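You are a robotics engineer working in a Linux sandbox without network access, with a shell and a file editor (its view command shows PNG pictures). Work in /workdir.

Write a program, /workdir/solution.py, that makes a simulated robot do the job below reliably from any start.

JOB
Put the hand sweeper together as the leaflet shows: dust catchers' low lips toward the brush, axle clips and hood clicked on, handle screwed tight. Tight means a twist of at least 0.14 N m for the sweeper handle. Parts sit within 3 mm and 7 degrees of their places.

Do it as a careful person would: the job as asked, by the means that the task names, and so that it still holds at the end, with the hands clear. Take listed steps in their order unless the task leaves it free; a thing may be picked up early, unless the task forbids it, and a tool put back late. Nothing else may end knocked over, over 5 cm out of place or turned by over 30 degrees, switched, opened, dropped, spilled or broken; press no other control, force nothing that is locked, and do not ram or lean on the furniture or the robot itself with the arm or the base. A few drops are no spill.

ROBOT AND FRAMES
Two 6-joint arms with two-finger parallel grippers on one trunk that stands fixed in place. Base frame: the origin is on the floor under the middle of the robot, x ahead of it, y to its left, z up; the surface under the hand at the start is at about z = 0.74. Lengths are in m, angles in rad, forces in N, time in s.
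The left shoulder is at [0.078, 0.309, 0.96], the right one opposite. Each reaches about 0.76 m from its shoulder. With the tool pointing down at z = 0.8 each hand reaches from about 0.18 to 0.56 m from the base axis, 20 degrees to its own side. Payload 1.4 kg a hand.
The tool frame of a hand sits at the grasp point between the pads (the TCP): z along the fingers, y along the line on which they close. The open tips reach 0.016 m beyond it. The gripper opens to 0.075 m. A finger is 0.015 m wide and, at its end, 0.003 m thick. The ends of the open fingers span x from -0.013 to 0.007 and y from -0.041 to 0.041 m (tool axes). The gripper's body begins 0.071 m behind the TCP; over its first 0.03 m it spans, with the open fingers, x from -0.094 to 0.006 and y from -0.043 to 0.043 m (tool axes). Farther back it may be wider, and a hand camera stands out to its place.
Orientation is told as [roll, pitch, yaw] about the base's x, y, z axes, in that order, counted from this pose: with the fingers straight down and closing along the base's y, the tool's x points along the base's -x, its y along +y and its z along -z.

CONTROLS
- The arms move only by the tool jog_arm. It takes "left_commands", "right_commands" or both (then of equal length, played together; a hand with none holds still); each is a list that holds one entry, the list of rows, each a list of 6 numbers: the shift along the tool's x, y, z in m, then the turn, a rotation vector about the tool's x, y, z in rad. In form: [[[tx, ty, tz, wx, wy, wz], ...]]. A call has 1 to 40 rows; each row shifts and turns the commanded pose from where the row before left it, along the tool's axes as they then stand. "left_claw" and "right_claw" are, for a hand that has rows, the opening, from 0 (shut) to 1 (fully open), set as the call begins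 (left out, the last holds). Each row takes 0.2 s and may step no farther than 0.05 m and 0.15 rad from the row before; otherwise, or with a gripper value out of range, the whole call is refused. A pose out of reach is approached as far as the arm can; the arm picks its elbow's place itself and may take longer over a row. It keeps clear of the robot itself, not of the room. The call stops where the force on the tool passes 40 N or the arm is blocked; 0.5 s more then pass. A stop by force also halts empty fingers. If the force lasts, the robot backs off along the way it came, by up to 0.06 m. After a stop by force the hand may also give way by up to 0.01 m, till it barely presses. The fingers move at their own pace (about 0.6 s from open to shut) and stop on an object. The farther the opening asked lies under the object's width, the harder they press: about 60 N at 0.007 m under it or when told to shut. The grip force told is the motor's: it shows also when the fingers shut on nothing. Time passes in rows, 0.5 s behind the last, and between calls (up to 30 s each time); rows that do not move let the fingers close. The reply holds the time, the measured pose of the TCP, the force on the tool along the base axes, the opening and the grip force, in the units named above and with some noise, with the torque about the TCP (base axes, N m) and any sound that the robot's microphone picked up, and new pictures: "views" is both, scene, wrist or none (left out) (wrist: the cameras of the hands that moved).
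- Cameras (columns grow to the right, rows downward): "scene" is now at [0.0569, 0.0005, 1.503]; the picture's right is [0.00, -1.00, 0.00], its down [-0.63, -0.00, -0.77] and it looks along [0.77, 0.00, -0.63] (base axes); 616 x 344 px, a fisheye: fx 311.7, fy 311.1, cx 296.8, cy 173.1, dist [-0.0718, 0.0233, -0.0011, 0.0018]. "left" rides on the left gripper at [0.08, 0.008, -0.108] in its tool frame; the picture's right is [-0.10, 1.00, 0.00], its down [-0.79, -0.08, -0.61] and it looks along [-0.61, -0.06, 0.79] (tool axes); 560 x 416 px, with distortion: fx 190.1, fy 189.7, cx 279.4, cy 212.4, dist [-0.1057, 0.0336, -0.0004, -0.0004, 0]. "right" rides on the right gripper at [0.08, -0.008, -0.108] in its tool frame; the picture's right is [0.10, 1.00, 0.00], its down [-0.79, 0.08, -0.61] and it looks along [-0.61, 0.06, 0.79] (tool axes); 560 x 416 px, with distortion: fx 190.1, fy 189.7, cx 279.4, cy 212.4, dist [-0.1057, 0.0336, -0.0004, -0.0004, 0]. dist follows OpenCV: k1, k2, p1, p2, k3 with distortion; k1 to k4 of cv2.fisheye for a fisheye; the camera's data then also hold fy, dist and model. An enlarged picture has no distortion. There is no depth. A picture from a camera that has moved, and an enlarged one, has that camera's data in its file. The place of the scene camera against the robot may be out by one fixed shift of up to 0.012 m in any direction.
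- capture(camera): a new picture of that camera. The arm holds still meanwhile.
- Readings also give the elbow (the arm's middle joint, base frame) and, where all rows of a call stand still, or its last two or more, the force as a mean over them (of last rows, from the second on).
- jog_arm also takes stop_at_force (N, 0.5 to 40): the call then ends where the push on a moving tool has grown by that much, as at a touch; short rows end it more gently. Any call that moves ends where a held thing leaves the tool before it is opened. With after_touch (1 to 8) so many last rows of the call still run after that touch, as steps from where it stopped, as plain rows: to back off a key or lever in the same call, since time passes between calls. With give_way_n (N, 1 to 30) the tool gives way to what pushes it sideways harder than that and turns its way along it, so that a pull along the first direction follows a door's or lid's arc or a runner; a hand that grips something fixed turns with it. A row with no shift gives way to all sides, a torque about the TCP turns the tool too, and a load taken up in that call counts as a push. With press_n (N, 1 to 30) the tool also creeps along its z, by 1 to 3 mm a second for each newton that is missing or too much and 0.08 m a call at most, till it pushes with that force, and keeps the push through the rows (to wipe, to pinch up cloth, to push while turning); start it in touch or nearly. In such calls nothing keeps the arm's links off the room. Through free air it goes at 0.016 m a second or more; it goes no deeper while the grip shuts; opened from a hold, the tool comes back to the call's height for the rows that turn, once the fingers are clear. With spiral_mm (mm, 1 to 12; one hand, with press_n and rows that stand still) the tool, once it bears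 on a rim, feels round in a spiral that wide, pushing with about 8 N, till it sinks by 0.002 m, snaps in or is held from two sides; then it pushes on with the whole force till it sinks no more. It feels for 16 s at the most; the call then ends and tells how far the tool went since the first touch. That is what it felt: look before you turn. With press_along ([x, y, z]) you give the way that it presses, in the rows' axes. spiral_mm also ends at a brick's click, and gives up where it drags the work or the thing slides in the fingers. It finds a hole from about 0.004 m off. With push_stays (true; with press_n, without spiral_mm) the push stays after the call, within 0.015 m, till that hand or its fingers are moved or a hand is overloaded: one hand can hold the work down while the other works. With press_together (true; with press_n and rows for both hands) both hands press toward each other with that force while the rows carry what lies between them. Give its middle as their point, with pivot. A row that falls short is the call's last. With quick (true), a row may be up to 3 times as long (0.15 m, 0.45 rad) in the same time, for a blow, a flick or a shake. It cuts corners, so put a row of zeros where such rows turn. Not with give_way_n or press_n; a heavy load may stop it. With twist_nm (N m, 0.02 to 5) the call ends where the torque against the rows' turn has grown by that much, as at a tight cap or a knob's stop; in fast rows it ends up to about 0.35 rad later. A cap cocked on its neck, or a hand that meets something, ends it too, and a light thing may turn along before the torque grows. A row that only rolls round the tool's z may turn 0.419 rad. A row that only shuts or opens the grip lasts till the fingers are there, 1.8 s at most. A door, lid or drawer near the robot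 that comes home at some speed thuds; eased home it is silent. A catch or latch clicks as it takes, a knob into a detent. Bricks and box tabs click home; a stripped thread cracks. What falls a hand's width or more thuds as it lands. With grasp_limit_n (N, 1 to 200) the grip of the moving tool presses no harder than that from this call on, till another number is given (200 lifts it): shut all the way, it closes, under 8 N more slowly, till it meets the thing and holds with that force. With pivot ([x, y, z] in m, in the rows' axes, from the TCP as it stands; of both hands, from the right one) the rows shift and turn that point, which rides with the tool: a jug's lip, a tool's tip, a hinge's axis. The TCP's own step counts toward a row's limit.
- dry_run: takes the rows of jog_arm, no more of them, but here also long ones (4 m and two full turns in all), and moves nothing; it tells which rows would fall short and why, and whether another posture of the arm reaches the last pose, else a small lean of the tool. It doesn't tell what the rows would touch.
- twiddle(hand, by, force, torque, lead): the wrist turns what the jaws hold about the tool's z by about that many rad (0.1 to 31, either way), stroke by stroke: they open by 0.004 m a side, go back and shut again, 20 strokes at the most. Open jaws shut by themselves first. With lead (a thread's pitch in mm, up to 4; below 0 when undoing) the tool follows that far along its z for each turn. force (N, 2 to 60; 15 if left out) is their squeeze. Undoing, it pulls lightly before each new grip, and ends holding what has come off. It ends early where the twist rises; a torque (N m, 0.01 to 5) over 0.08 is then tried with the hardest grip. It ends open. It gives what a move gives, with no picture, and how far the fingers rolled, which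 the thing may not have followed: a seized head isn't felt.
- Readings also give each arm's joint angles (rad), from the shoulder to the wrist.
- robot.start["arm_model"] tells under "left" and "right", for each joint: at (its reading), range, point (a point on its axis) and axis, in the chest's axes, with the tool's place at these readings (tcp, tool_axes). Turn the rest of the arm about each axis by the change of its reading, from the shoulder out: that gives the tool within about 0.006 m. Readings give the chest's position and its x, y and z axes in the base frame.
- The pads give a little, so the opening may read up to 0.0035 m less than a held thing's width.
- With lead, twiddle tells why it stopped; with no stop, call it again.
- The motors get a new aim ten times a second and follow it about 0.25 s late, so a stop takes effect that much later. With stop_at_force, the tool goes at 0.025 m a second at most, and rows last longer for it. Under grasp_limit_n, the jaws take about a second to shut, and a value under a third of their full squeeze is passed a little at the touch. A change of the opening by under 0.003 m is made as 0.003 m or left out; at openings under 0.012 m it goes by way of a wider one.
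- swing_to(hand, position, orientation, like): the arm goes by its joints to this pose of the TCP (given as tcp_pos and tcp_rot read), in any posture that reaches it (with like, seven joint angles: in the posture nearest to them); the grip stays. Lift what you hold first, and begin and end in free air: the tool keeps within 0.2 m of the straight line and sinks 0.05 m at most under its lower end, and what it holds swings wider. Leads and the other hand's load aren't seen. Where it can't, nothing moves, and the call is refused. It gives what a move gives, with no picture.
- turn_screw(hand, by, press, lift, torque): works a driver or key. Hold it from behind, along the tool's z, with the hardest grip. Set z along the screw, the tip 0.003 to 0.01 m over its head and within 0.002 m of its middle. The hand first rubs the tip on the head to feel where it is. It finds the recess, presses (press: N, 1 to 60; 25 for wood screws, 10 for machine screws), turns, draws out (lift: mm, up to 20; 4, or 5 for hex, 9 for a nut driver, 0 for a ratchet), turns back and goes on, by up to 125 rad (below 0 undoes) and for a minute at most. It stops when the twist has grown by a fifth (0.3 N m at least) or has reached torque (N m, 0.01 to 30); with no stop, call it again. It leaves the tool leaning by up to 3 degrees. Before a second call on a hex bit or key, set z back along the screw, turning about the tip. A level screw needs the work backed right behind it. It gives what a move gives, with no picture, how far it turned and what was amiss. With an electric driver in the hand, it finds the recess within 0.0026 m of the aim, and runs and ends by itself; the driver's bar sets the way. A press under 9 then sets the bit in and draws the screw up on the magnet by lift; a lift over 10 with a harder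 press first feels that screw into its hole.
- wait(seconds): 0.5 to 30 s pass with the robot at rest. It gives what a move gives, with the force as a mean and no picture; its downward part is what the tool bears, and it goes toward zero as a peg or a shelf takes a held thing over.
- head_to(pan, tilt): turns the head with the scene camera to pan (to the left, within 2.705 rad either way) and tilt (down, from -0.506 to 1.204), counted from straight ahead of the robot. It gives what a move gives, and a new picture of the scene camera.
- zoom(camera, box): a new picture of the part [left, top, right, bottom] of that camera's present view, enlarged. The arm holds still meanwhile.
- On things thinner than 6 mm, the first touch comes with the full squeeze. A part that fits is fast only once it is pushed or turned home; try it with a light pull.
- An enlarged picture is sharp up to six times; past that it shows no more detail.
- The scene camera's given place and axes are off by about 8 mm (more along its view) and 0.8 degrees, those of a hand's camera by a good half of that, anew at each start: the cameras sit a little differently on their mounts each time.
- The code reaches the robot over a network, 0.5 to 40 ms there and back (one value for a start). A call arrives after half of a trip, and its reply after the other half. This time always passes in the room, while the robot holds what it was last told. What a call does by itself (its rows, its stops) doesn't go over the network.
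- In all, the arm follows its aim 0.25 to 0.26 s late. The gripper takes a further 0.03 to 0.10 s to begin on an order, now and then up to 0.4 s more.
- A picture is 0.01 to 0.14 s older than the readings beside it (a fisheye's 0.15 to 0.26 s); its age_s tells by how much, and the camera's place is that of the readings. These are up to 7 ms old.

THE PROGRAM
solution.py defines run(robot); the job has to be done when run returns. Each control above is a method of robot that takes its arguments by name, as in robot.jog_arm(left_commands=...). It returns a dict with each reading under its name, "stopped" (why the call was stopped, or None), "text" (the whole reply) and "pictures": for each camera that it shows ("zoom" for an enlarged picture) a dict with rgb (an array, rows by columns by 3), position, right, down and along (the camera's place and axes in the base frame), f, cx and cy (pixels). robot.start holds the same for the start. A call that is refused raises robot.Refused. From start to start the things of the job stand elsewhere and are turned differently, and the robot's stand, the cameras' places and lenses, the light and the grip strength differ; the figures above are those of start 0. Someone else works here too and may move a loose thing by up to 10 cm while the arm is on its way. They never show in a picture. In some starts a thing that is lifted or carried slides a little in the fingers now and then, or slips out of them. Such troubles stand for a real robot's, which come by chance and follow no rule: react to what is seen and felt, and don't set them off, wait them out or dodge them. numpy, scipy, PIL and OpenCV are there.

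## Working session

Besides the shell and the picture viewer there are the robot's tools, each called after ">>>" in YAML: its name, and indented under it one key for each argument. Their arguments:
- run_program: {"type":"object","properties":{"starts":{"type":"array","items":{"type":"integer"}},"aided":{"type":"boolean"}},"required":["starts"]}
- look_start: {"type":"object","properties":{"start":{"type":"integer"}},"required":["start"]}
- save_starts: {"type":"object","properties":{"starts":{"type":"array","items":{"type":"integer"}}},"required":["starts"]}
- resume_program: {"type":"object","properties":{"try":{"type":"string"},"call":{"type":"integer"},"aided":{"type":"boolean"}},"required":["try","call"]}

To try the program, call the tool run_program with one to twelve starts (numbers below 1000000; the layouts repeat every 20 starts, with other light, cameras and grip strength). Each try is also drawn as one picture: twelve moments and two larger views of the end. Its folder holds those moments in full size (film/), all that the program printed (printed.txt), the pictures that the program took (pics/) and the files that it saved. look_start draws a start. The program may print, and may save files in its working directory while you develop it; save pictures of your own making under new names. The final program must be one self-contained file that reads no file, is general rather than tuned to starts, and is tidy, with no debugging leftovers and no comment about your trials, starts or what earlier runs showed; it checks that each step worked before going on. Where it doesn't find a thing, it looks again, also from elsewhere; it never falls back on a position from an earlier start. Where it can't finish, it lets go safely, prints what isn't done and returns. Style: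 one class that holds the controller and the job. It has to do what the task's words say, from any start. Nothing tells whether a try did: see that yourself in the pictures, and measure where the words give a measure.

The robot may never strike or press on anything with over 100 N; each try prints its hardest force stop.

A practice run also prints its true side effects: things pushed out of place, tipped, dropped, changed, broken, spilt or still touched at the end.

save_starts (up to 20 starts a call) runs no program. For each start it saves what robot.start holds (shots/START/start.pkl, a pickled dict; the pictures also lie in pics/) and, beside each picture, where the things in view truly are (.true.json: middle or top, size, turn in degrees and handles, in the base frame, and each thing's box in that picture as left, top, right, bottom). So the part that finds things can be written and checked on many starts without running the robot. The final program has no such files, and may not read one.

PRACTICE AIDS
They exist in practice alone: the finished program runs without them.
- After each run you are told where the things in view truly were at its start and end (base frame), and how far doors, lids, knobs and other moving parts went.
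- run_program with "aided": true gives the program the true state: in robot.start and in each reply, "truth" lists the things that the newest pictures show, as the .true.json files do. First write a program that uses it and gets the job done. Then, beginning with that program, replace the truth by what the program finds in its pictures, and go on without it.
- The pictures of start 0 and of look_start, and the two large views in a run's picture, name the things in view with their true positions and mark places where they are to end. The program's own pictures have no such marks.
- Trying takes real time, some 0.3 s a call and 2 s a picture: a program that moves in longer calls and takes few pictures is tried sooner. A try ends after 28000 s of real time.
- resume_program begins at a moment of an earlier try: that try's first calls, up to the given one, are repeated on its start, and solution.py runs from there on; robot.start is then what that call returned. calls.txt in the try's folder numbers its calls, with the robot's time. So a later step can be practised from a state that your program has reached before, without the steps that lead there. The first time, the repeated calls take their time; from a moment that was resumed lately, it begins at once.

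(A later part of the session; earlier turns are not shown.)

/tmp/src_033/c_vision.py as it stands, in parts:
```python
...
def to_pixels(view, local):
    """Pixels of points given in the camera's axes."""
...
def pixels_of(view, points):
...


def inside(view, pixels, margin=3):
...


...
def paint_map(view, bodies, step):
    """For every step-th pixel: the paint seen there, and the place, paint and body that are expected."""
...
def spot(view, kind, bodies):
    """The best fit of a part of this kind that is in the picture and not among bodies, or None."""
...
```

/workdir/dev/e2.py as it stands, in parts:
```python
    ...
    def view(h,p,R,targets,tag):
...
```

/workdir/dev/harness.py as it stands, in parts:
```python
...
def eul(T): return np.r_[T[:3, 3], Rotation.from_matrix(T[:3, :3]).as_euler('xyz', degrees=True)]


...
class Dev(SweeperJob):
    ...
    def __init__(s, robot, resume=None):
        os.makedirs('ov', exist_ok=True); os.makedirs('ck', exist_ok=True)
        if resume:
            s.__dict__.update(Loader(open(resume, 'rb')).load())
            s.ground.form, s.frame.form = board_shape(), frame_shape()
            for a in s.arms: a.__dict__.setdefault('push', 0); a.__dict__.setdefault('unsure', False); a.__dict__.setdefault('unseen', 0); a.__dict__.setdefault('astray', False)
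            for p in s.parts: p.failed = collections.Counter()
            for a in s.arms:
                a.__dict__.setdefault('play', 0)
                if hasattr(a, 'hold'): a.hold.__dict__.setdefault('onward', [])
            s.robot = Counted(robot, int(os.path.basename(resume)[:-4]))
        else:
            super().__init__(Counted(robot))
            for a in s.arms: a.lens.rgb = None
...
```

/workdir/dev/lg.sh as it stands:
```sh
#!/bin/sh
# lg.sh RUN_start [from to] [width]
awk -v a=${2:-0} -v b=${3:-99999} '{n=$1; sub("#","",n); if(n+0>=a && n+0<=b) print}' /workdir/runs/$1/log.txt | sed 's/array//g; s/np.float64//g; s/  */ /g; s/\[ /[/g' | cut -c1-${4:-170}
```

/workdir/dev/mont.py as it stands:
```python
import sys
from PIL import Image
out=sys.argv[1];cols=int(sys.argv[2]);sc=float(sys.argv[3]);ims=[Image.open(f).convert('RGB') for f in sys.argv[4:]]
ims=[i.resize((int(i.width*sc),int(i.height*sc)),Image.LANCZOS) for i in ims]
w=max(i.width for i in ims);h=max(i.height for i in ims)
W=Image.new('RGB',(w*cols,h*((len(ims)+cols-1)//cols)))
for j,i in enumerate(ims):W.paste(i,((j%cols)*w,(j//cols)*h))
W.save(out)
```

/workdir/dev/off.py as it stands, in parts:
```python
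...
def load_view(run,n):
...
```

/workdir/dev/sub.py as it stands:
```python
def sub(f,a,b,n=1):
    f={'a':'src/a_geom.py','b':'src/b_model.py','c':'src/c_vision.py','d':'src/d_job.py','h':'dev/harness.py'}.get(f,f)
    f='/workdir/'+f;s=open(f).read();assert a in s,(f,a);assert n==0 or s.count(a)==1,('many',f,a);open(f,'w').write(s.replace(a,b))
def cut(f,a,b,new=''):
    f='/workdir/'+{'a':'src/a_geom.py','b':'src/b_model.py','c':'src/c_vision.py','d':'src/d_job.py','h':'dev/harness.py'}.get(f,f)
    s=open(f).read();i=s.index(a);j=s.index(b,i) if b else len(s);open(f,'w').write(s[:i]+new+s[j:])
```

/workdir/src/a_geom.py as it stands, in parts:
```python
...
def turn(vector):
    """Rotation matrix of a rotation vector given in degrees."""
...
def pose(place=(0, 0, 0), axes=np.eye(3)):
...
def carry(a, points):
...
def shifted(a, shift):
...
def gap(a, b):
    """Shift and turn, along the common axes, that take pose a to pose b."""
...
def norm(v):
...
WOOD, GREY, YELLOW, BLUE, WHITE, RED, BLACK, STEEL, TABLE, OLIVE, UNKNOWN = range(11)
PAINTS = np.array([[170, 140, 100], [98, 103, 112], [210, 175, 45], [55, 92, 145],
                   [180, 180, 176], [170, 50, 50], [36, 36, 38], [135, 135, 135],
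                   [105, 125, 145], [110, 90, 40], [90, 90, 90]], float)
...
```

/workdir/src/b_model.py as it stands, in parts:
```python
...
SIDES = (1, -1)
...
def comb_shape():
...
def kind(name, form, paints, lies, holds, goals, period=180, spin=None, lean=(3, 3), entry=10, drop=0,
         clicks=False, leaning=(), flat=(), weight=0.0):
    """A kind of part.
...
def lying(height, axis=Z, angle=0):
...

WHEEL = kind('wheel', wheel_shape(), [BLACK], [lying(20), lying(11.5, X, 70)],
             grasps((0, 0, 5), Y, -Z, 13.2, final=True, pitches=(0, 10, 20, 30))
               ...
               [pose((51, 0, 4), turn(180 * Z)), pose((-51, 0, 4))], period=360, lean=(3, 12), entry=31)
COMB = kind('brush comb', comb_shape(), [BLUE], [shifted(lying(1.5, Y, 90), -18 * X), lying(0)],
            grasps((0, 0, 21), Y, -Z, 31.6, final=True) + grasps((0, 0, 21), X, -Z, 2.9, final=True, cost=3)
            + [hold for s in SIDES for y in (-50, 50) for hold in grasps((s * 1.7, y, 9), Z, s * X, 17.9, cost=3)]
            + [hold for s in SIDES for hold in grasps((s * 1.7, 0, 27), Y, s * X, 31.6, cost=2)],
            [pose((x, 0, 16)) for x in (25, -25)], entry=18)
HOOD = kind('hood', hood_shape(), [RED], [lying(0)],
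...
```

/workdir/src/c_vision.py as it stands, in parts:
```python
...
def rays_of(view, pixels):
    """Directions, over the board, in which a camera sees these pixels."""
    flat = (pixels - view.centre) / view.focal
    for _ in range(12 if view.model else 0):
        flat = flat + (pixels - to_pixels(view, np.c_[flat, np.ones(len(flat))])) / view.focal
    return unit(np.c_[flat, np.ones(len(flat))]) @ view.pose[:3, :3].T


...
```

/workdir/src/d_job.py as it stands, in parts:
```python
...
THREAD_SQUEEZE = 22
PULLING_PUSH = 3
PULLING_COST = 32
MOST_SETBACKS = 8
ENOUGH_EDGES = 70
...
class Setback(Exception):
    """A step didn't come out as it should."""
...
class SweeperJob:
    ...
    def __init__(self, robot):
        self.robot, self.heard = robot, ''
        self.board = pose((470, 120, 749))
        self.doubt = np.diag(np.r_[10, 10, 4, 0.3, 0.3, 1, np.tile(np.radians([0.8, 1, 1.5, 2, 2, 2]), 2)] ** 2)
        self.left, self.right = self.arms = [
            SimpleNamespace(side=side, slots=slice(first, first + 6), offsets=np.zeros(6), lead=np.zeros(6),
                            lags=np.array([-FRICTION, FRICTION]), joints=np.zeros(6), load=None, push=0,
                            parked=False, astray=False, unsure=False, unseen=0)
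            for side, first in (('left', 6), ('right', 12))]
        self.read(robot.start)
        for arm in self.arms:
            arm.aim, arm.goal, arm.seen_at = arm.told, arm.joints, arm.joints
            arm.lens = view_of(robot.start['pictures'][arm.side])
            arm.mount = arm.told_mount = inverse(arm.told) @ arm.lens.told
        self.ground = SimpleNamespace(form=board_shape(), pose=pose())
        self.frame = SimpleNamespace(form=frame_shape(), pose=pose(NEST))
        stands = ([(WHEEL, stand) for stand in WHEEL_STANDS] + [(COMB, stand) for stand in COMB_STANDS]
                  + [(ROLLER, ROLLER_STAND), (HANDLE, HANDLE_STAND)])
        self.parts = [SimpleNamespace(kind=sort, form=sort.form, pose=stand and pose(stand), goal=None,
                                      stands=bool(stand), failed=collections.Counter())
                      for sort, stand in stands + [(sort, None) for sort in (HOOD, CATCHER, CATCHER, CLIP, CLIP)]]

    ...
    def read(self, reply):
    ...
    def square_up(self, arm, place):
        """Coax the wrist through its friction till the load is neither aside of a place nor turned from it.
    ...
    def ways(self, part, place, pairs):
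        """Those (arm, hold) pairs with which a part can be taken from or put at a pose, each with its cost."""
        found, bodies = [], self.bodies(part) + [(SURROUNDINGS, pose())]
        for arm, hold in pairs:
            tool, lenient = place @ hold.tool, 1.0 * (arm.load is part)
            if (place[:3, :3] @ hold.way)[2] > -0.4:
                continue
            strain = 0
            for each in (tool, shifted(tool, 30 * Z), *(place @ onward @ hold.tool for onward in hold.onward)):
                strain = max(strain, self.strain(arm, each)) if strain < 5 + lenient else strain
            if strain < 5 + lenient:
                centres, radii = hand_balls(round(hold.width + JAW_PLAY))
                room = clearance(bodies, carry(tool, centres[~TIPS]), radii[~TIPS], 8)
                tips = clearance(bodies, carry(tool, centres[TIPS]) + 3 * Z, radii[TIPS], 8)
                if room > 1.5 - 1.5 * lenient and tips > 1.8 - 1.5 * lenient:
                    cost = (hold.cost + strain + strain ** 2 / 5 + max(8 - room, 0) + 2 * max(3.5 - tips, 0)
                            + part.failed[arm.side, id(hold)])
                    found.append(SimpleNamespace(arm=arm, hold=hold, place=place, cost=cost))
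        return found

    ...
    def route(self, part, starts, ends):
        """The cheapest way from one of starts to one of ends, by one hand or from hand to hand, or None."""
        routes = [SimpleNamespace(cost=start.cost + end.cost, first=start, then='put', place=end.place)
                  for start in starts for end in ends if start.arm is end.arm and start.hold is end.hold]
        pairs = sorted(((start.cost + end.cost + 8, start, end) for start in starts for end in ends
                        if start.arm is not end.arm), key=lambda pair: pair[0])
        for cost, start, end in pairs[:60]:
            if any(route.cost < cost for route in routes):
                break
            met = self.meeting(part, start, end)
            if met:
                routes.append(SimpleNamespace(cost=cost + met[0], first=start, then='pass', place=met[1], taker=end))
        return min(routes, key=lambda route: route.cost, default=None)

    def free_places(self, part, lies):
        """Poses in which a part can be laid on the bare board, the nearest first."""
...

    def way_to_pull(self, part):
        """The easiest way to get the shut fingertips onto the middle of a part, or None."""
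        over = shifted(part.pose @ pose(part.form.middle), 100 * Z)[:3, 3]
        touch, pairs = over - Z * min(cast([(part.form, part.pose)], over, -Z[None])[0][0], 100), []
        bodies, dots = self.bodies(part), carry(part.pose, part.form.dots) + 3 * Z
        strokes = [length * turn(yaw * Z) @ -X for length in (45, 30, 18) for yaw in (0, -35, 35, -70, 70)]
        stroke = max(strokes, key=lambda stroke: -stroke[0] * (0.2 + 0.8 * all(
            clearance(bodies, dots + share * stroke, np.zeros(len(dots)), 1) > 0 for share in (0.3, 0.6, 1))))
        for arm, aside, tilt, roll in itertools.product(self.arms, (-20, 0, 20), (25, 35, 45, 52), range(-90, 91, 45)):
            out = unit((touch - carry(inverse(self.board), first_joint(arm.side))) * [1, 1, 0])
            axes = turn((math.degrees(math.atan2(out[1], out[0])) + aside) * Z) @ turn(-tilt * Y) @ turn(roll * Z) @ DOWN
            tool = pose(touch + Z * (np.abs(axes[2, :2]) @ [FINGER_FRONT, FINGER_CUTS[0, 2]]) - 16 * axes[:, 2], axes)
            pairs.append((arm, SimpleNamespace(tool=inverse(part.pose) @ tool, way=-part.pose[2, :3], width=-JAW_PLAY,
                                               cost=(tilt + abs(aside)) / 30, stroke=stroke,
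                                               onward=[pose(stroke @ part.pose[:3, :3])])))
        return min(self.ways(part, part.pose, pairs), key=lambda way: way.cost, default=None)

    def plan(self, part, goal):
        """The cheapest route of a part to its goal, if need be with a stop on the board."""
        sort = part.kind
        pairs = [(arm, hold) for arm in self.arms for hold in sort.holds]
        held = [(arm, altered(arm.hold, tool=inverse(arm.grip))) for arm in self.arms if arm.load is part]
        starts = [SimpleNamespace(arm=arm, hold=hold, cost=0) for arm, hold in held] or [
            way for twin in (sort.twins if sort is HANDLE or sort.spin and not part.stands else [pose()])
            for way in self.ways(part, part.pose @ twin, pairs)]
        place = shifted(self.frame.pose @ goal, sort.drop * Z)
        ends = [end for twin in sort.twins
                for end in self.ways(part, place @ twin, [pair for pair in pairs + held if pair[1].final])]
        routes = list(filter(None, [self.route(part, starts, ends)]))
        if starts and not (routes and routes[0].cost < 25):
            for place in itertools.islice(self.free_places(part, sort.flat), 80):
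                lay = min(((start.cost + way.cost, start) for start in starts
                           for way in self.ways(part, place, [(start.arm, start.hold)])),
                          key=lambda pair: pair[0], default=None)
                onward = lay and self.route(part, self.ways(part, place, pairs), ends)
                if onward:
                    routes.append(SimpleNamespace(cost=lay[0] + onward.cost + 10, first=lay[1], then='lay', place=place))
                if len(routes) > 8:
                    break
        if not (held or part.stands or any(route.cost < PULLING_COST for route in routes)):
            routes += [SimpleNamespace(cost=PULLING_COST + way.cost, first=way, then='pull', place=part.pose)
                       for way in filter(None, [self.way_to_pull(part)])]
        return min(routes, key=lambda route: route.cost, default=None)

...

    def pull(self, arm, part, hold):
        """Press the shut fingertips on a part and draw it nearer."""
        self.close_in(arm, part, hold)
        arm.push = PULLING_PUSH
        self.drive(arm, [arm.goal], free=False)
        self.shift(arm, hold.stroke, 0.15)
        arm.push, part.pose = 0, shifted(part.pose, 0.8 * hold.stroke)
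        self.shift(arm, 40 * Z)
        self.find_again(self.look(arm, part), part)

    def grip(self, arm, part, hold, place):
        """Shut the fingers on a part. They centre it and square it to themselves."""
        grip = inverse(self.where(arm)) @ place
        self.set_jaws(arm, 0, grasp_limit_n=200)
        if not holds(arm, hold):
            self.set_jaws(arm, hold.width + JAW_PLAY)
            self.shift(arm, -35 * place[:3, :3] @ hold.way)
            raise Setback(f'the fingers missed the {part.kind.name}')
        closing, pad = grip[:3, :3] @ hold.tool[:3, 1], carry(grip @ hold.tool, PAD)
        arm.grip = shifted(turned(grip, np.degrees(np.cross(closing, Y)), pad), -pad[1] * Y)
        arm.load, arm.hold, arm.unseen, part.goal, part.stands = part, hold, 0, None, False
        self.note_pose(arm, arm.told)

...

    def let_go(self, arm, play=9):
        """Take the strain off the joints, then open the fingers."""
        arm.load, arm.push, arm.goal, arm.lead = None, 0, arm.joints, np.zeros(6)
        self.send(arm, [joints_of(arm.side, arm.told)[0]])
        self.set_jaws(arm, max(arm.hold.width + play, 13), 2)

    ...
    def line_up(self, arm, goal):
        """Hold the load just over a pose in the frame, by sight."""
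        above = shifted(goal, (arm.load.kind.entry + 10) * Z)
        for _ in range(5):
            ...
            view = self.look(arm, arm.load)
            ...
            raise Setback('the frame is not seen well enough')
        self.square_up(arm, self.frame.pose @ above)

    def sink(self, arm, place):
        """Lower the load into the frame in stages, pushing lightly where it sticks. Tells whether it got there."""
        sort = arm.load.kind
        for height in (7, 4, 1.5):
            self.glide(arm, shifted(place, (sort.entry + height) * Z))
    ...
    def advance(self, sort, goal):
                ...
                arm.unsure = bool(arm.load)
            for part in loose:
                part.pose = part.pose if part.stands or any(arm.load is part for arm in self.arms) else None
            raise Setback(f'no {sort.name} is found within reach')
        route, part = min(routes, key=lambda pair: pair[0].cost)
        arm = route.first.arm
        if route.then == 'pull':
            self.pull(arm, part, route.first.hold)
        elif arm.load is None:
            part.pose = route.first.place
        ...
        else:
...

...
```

```bash
cd /workdir; cat > /tmp/e.py <<'E'
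exec(open('/workdir/dev/sub.py').read())
cut('d',"    def way_to_pull(","    def plan(")
cut('d',"        if not (held or part.stands or any(route.cost < PULLING_COST","        return min(routes, key=lambda route: route.cost, default=None)\n\n    # ------------------------------------------------------------ handling")
cut('d',"    def pull(","    def grip(")
sub('d',"""        if route.then == 'pull':
            self.pull(arm, part, route.first.hold)
        elif arm.load is None:""","""        if arm.load is None:""")
sub('d',"PULLING_PUSH = 3\nPULLING_COST = 32\n","")
cut('h',"    def pull(","    def let_go(")
sub('c',"""        flat = flat + (pixels - to_pixels(view, np.c_[flat, np.ones(len(flat))])) / view.focal
""","""        flat = np.clip(flat + (pixels - to_pixels(view, np.c_[flat, np.ones(len(flat))])) / view.focal, -3, 3)
""")
E
python3 /tmp/e.py; for r in runs/037*; do echo $r; grep -h "CAUGHT brush comb\|SUNK brush comb" $r/log.txt | sed 's/array//g; s/  */ /g; s/\[ /[/g; s/brush comb//' | cut -c1-135; done
```

```text
runs/037_start21
#293 t431 SUNK  l 39 from [-0.2 -0. 27.4 0.3 -0.2 -0. ] to [0.6 -0.3 0.1 0.6 0.7 0. ] push 0 [[2.2, -0.5, 2.4], [-0.3, 0.3, -2.1], [-0.
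#316 t461 SUNK  l 39 from [-1.6 0.8 28. 0.4 0. 0. ] to [1. -0.2 0.4 0.7 0.7 0.2] push 0 [[0.0, 0.1, -0.2], [0.4, -0.5, -0.1], [-0.2, -0
runs/037_start22
#639 t952 SUNK  l 40 from [-1.3 0.2 28.2 -0. 0.5 0. ] to [0.5 -0.3 -0. 0.2 1.1 -0. ] push 0 [[1.3, -1.0, 1.2], [-0.5, -0.1, -1.7], [-0.
#668 t986 SUNK  l 55 from [-0.1 0. 28.1 0.9 0.2 0.1] to [-0.4 -0.2 2.3 1.1 0.6 0.2] push 3.5 [[0.8, -0.6, 0.2], [-0.6, 0.2, -0.5], [-1.
runs/037_start23
#312 t437 CAUGHT  l 28 from [-0.2 -0.6 26.8 0. 0.4 -0. ] to [-1.1 -0.8 7.6 0.3 1.4 -0.1] push 3.5 [[1.2, -1.2, 0.3], [0.3, -0.5, -0.8],
#322 t448 SUNK  l 28 from [1.6 -0.3 30.8 -0.2 -0. 0.1] to [0.4 0.9 0.3 0.6 1.6 0.2] push 0 [[0.9, -0.1, 0.6], [0.2, 0.4, -0.6], [0.6, 0
#345 t478 CAUGHT  l 30 from [0.1 -0.1 28. 0.1 -0.1 -0. ] to [4.8 -3.9 15.5 -0.5 -0.3 0.2] push 3.5 [[-1.5, 0.3, -1.9], [-1.5, 0.5, -1.6
#356 t491 CAUGHT  l 29 from [-0.2 -0.1 28.1 0.1 0.3 0. ] to [-0.7 -1.7 7.8 0.2 1.6 -0.2] push 3.5 [[2.0, -1.2, 0.7], [0.7, -0.5, 0.7], 
#367 t504 SUNK  l 29 from [1.5 -0.7 28.4 -0.2 -0.4 -0. ] to [0.8 -0.1 0.6 0.5 1.1 0.1] push 0 [[0.3, -0.1, -1.4], [0.8, -0.2, 1.1], [0.
runs/037_start24
#304 t436 SUNK  l 39 from [-0.9 0. 27.3 -0.1 0.5 0.2] to [0.6 -0.2 0.5 0.3 1.2 0.2] push 0 [[-1.6, 0.3, -2.1], [0.1, -0.4, 1.1], [1.8, 
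#327 t467 SUNK  l 39 from [-1.8 0.7 25.8 0.5 0.3 -0.1] to [0.4 -0.2 0.9 0.8 0.9 -0.2] push 0 [[-1.4, 0.8, -0.8], [1.6, -0.7, 0.7], [1.2
runs/037_start25
#306 t430 SUNK  l 39 from [-2.2 0.6 25.1 -0.5 0.6 -0.1] to [-0.2 -0.8 -0.8 -0.5 1. -0.1] push 0 [[-2.2, 0.2, -1.2], [2.4, -1.8, 2.3], [
#339 t469 CAUGHT  l 39 from [-0.1 -0.4 27.5 0.4 -0.1 -0.2] to [0.2 -1.5 8.1 0.3 0.7 -0.4] push 3.5 [[0.6, -1.3, 0.1], [-0.8, -0.1, -0.6
#351 t482 SUNK  l 38 from [0.9 -0.6 28.6 -0.8 0.2 -0.1] to [0.9 -0.4 -0.2 -0.3 1.4 -0.1] push 0 [[-0.2, -0.7, -0.6], [-0.5, -0.4, -0.2]
runs/037_start26
#644 t810 CAUGHT  l 47 from [2.2 -0.7 31.4 0.5 -1. 0.1] to [-0.6 -0.1 3.1 1.1 0.7 0.1] push 3.5 [[3.7, -0.5, 3.1], [1.9, -0.1, 0.8], [1
#669 t834 CAUGHT  l 47 from [3. -0.7 31.8 0.1 -0.6 0.1] to [-0.8 0.8 2.8 0.8 1.3 0.1] push 3.5 [[2.7, 0.3, 0.7], [2.8, 0.6, 1.6], [1.9,
#688 t853 CAUGHT  l 49 from [-2.9 1.1 26. 0.4 0.5 -0.1] to [-1.2 0.8 2.9 0.7 1. 0.2] push 3.5 [[2.9, -0.5, 4.0], [2.0, 0.2, -1.8], [2.0
#710 t875 CAUGHT  l 54 from [-3.5 1.5 24.7 0.6 0.8 0.1] to [4.4 -1.9 15.6 -0.2 -0.8 0.5] push 3.5 [[-3.5, 1.5, -0.3], [-0.0, 0.8, -0.1]
#733 t900 CAUGHT  l 56 from [-3.2 1.1 24.6 0.7 0.7 0. ] to [3.5 -0. 8.1 0.5 -0.4 0.5] push 3.5 [[-3.2, 1.1, -0.4], [-0.0, 0.5, 0.4], [0
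#753 t920 CAUGHT  l 55 from [4.4 -0.9 31.7 0.6 -0.5 0.1] to [2.2 1.6 6.5 1.6 0.6 0.2] push 3.5 [[3.9, 0.6, 0.9], [2.7, 0.8, 0.3], [2.3,
#769 t942 CAUGHT  l 58 from [-4.7 1.2 24. 0.6 0.6 0.2] to [3.7 -1.5 16. -0.1 -1.2 0.4] push 3.5 [[-4.7, 1.2, -1.0], [0.8, 0.2, 0.3], [2
#793 t966 CAUGHT  l 55 from [-1.6 0.8 26.2 0.1 0.7 0.1] to [2.8 -0.1 7.6 0. 0.2 0.2] push 3.5 [[0.2, 0.9, -1.1], [0.8, 1.0, 1.5], [2.0,
#878 t1108 CAUGHT  l 53 from [0.7 -0.2 28. -0.3 0.7 0. ] to [4.5 -2.6 15.8 -0.2 0.7 -0.1] push 3.5 [[1.4, -0.6, 2.2], [1.8, -0.5, 1.6],
#892 t1122 SUNK  l 53 from [2.3 -1. 32.7 -0.3 -0.4 0.1] to [-1. -0.1 0.2 0.7 1.3 0.6] push 3.5 [[2.3, -0.7, 2.4], [1.1, -0.4, 0.2], [0.
runs/037_start27
#358 t506 SUNK  r 54 from [-0.8 -0.8 24.4 -0.6 0.7 -0.1] to [0.2 -0.4 2.4 -0.9 0.9 -0.1] push 0 [[-0.8, -0.8, -0.6], [0.1, 0.2, 2.5], [
#385 t540 SUNK  r 52 from [-0.5 -0.6 26.3 0.1 0.8 0.1] to [-0.1 -0.2 1.6 -0.3 1. 0.3] push 0 [[1.6, 1.4, 2.5], [1.2, 0.8, 1.1], [0.8, 0
runs/037_start31
#353 t512 SUNK  r 53 from [0.2 -0.3 21.6 0.1 0.2 -0.3] to [-0.3 -0.6 -1.5 -0.5 0.8 -0. ] push 3.5 [[0.2, -0.3, -3.4], [0.2, -0.3, -0.4]
#390 t557 SUNK  r 50 from [0.1 0.4 23.1 0.5 0.1 0.1] to [-0.4 -0.7 1.9 -0.4 0.7 0.3] push 3.5 [[0.1, 0.4, -1.9], [0.8, 1.4, 0.6], [0.5,
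runs/037_start32
#468 t623 SUNK  l 28 from [0.5 -0.4 27.6 -1.6 0.7 0. ] to [0.7 0.4 1.7 -1.4 2. -0. ] push 0 [[2.7, -0.5, 3.2], [0.6, 1.1, -2.2], [0.5, 
#493 t654 CAUGHT  l 40 from [-0.3 0.2 26.8 -0. -0. -0. ] to [7.5 2.8 15.7 0.8 -0.9 0.3] push 3.5 [[1.5, 0.2, 1.1], [1.0, 0.7, 0.0], [0.
#509 t670 CAUGHT  l 39 from [0.1 1.2 25.1 -1.5 0.9 0. ] to [4.1 3.5 19.6 -1.1 0.7 0.3] push 3.5 [[2.0, 2.4, 0.3], [3.4, 2.0, 2.2], [2.2
#524 t685 CAUGHT  l 40 from [1. 0.1 28.3 -0.3 -0.3 -0. ] to [9. 3.6 16.3 0.8 -0.9 0.3] push 3.5 [[2.6, 0.5, 0.7], [1.5, 1.6, -0.1], [0.
#542 t703 SUNK  l 37 from [0.9 -0.4 26.6 -0.8 0.5 0. ] to [0.9 0.5 -0.1 -0.2 1.9 -0. ] push 0 [[1.4, -0.5, 0.8], [0.7, 0.1, -0.8], [1.2
runs/037_start35
#335 t484 CAUGHT  l 52 from [-0.2 0.2 28.9 0.8 0.4 0. ] to [-1.7 0.1 3.1 1.2 1.3 0.2] push 3.5 [[0.4, -1.0, 0.3], [0.6, -0.6, 0.7], [-0
#347 t497 CAUGHT  l 53 from [2.1 -1. 30.2 -0.2 0. -0. ] to [2.1 3.2 13.1 1.6 0.4 0.3] push 3.5 [[2.2, -1.0, 1.5], [0.6, -0.3, -0.6], [0
#358 t509 CAUGHT  l 54 from [-0.8 0.5 27.6 0.4 0.3 0.2] to [-1.2 0.4 3.4 0.7 1. 0.3] push 3.5 [[1.5, -1.2, 1.4], [0.9, -1.2, 1.1], [-0.
#370 t522 CAUGHT  l 55 from [2.3 -1.3 31.9 -0.2 0.1 0.1] to [3.1 -1. 7.5 0.1 0.4 0.3] push 3.5 [[0.7, -0.5, 1.4], [-0.4, 0.7, -1.7], [-
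#381 t535 CAUGHT  l 55 from [-1.3 0.7 28.9 -0.1 0.2 -0.1] to [-0.7 0.3 3.3 0.1 0.5 0.4] push 3.5 [[-0.1, -0.2, 0.4], [0.4, -0.2, -0.2],
#390 t545 CAUGHT  l 56 from [-0.1 0.1 27.7 0.2 0.1 0.1] to [3.9 1.4 14.3 1. -0.4 0.5] push 3.5 [[0.6, 0.0, -0.8], [0.8, -0.4, 0.8], [-0
#402 t558 CAUGHT  l 57 from [-0.4 0.4 27.6 0.3 0.4 0. ] to [3.3 -0.9 7.3 0.2 -0.1 0.4] push 3.5 [[-0.4, 0.5, -0.5], [-1.1, 0.6, -1.2], 
#417 t576 CAUGHT  l 57 from [0.4 -0.1 27.2 -0.2 0.4 -0. ] to [1.5 1.5 3.2 0.3 -0. 0.7] push 3.5 [[1.3, -0.3, 0.3], [-0.4, 0.6, 0.1], [-
#468 t651 SUNK  r 55 from [-2.5 -2.1 21.8 -1.2 0.4 0. ] to [-0.1 -0.1 2.4 -1. 0.1 0.1] push 0 [[-2.5, -2.1, -3.2], [-2.5, -2.1, -0.2], 
runs/037_start37
#311 t442 CAUGHT  l 28 from [-1.5 0.6 26.9 -0.1 0.2 0.1] to [0.2 0.2 7.7 0.1 0.8 0.2] push 3.5 [[-0.0, 0.1, 0.8], [1.0, -0.3, -0.2], [0
#330 t461 CAUGHT  l 28 from [-1.1 0.4 26.6 0.8 -0.1 0. ] to [0.5 -0.5 8.7 0.9 0.3 -0.1] push 3.5 [[0.7, -0.8, 1.2], [-0.9, 0.3, -0.7], 
#342 t475 SUNK  l 28 from [-0.4 0. 26.3 -0.4 -0.2 -0.1] to [0.6 0.1 -0. -0. 0.6 0.1] push 0 [[-0.5, 0.0, 0.4], [-0.0, -0.4, -0.5], [0.2
#366 t507 SUNK  l 28 from [-1.7 0.6 26.4 -0.1 -0.1 -0.1] to [1.1 -0.1 -0. 0.3 0.6 0. ] push 0 [[0.5, -0.3, -0.1], [0.0, 0.3, -0.7], [-1
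runs/037_start38
```

```bash
cd /workdir; for s in 21 23 26 27 35; do echo == $s; grep -h "plan brush comb\|PICK.*comb" runs/037_start$s/log.txt | sed 's/array//g; s/  */ /g; s/\[ /[/g; s/brush comb//; s/np.float64//' | cut -c1-135 | head -8; done; dev/lg.sh 037_start35 322 336 200
```

```text
== 21
#266 t399 plan  (2.0, 'left', 'put', ([64.89, -0.1 , 16.24, 0.01, -0.01, 0.01])) cpu 0.1
#266 t399 plan  (2.9, 'left', 'put', ([64.89, -0.1 , 16.24, 0.01, -0.01, 0.01])) cpu 0.1
#266 t399 PICK left  [-55.1 -265.4 2. 0. 0. 0. ] tool [0. -40. 0.]
#276 t411 plan  (1.0, 'left', 'put', ([64.89, -0.1 , 16.24, 0.01, -0.01, 0.01])) cpu 0.1
#297 t435 plan  (3.1, 'left', 'put', ([14.73, -0.07, 16.16, 0. , -0. , -0.03])) cpu 0.1
#297 t435 PICK left  [-15.1 -265.4 2. 0. 0. 0. ] tool [0. -40. 0.]
#305 t446 plan  (1.0, 'left', 'put', ([14.73, -0.07, 16.16, 0. , -0. , -0.03])) cpu 0.1
== 23
#283 t403 plan  (0.7, 'left', 'put', ([64.89, -0.11, 16.22, 0.01, 0.02, -0. ])) cpu 0.1
#283 t403 plan  (1.7, 'left', 'put', ([64.89, -0.11, 16.22, 0.01, 0.02, -0. ])) cpu 0.1
#283 t403 PICK left  [-55.1 -265.4 2. 0. 0. 0. ] tool [0. -30. 0.]
#293 t415 plan  (0.4, 'left', 'put', ([64.89, -0.11, 16.22, 0.01, 0.02, -0. ])) cpu 0.1
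#326 t452 plan  (1.7, 'left', 'put', ([14.4 , 0.01, 16.09, -0.02, 0.06, -0.11])) cpu 0.1
#326 t452 PICK left  [-15.1 -265.4 2. 0. 0. 0. ] tool [0. -30. 0.]
#334 t463 plan  (0.4, 'left', 'put', ([14.4 , 0.01, 16.09, -0.02, 0.06, -0.11])) cpu 0.1
== 26
#617 t778 plan  (2.0, 'left', 'put', ([64.82, 0.31, 15.99, 0.06, -0.1 , 0. ])) cpu 0.1
#617 t778 plan  (3.5, 'left', 'put', ([64.82, 0.31, 15.99, 0.06, -0.1 , 0. ])) cpu 0.1
#617 t778 PICK left  [-55.1 -265.4 2. 0. 0. 0. ] tool [0. -40. 0.]
#629 t791 plan  (1.0, 'left', 'put', ([64.82, 0.31, 15.99, 0.06, -0.1 , 0. ])) cpu 0.0
#804 t985 plan  (0.1, 'left', 'put', ([56.5 , -4.58, 16.27, -0.23, 0.13, -178.59])) cpu 0.1
#804 t985 plan  (3.5, 'left', 'put', ([56.5 , -4.58, 16.27, 0.23, -0.13, 1.41])) cpu 0.1
#804 t985 PICK left  [-81.78 -3.99 0.01 -0.05 -0.01 174.32] tool [0.05 -19.99 -5.7 ]
#812 t1003 plan  (0.7, 'left', 'put', ([56.5 , -4.58, 16.27, -0.23, 0.13, -178.59])) cpu 0.1
== 27
#331 t468 plan  (6.5, 'right', 'put', ([64.88, -0.01, 16.06, -0.08, 0.02, -0.05])) cpu 0.1
#331 t468 plan  (6.5, 'right', 'put', ([64.88, -0.01, 16.06, -0.08, 0.02, -0.05])) cpu 0.1
#331 t468 PICK right  [-55.1 -265.4 2. 0. 0. 0. ] tool [0. -48. 0.]
#340 t484 plan  (4.5, 'right', 'put', ([64.88, -0.01, 16.06, -0.08, 0.02, -0.05])) cpu 0.1
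#362 t510 plan  (3.5, 'right', 'put', ([13.1 , 0.61, 16.03, -0.15, 0.05, -0.02])) cpu 0.1
#362 t510 PICK right  [-15.1 -265.4 2. 0. 0. 0. ] tool [0. -48. 0.]
#370 t521 plan  (1.7, 'right', 'put', ([13.1 , 0.61, 16.03, -0.15, 0.05, -0.02])) cpu 0.1
== 35
#310 t450 plan  (2.8, 'left', 'put', ([65.15, 0.21, 16.16, 0. , -0.04, 0.1 ])) cpu 0.1
#310 t450 plan  (3.5, 'right', 'put', ([65.15, 0.21, 16.16, 0. , -0.04, 0.1 ])) cpu 0.1
#310 t450 PICK left  [-55.1 -265.4 2. 0. 0. 0. ] tool [0. -40. 0.]
#318 t462 plan  (1.0, 'left', 'put', ([65.15, 0.21, 16.16, 0. , -0.04, 0.1 ])) cpu 0.1
#441 t619 plan  (3.5, 'right', 'put', ([64.73, 0.23, 16.19, 0.03, -0.04, 0.29])) cpu 0.1
#441 t619 PICK right  [-15.1 -265.4 2. 0. 0. 0. ] tool [0. -48. 0.]
#449 t629 plan  (2.1, 'right', 'put', ([64.73, 0.23, 16.19, 0.03, -0.04, 0.29])) cpu 0.1
#481 t669 plan  (0.1, 'left', 'put', ([15.94, 1.76, 16.64, 0.06, -0.07, -0.34])) cpu 0.1
#322 t469 look left [(0.73, 678)] at [54.71 -0.98 80.29] surprise [-0.67 -1. -1.02 -0.09 0.3 -0.2 ]
#322 t469 frame [40.22 0.19 0.08 0. -0.03 0.13]
#322 t469 load [(0.61, 199), (0.79, 206)] in frame [21.93 -1.24 42.55 0.22 9.33 -0.03] by [-1.34 0.03 -0.24 0.23 8.98 -0.2 ] op 30.9
#324 t472 look left [(0.76, 671)] at [49.48 0.12 77.96] surprise [-1.09 0.1 -1.51 0.05 -0.13 0.11]
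#324 t472 frame [40.11 0.2 0.16 0.01 -0.04 0.16]
#324 t472 load [(0.77, 186)] in frame [22.38 -0.21 41.79 0.12 0.76 0.01] by [-0.41 -0.02 -0.04 0.02 0.71 -0.02] op 30.9
#326 t474 look left [(0.73, 722)] at [50.36 -0.74 79.82] surprise [-0.61 0.16 -0.45 -0.04 -0.07 -0.03]
#326 t474 frame [39.94 0.21 0.18 0.02 -0.04 0.19]
#326 t474 load [(0.78, 189)] in frame [23.49 -1.12 43.89 0.1 0.68 -0.03] by [-0.39 -0.02 0.09 -0.01 0.67 0.01] op 30.9
#335 t484 CAUGHT brush comb l 52 from [-0.2 0.2 28.9 0.8 0.4 0. ] to [-1.7 0.1 3.1 1.2 1.3 0.2] push 3.5 [[0.4, -1.0, 0.3], [0.6, -0.6, 0.7], [-0.2, -0.5, 0.4], [-1.4, 0.4, -1.1], [-1.0, 0.3, -0.9], [
```

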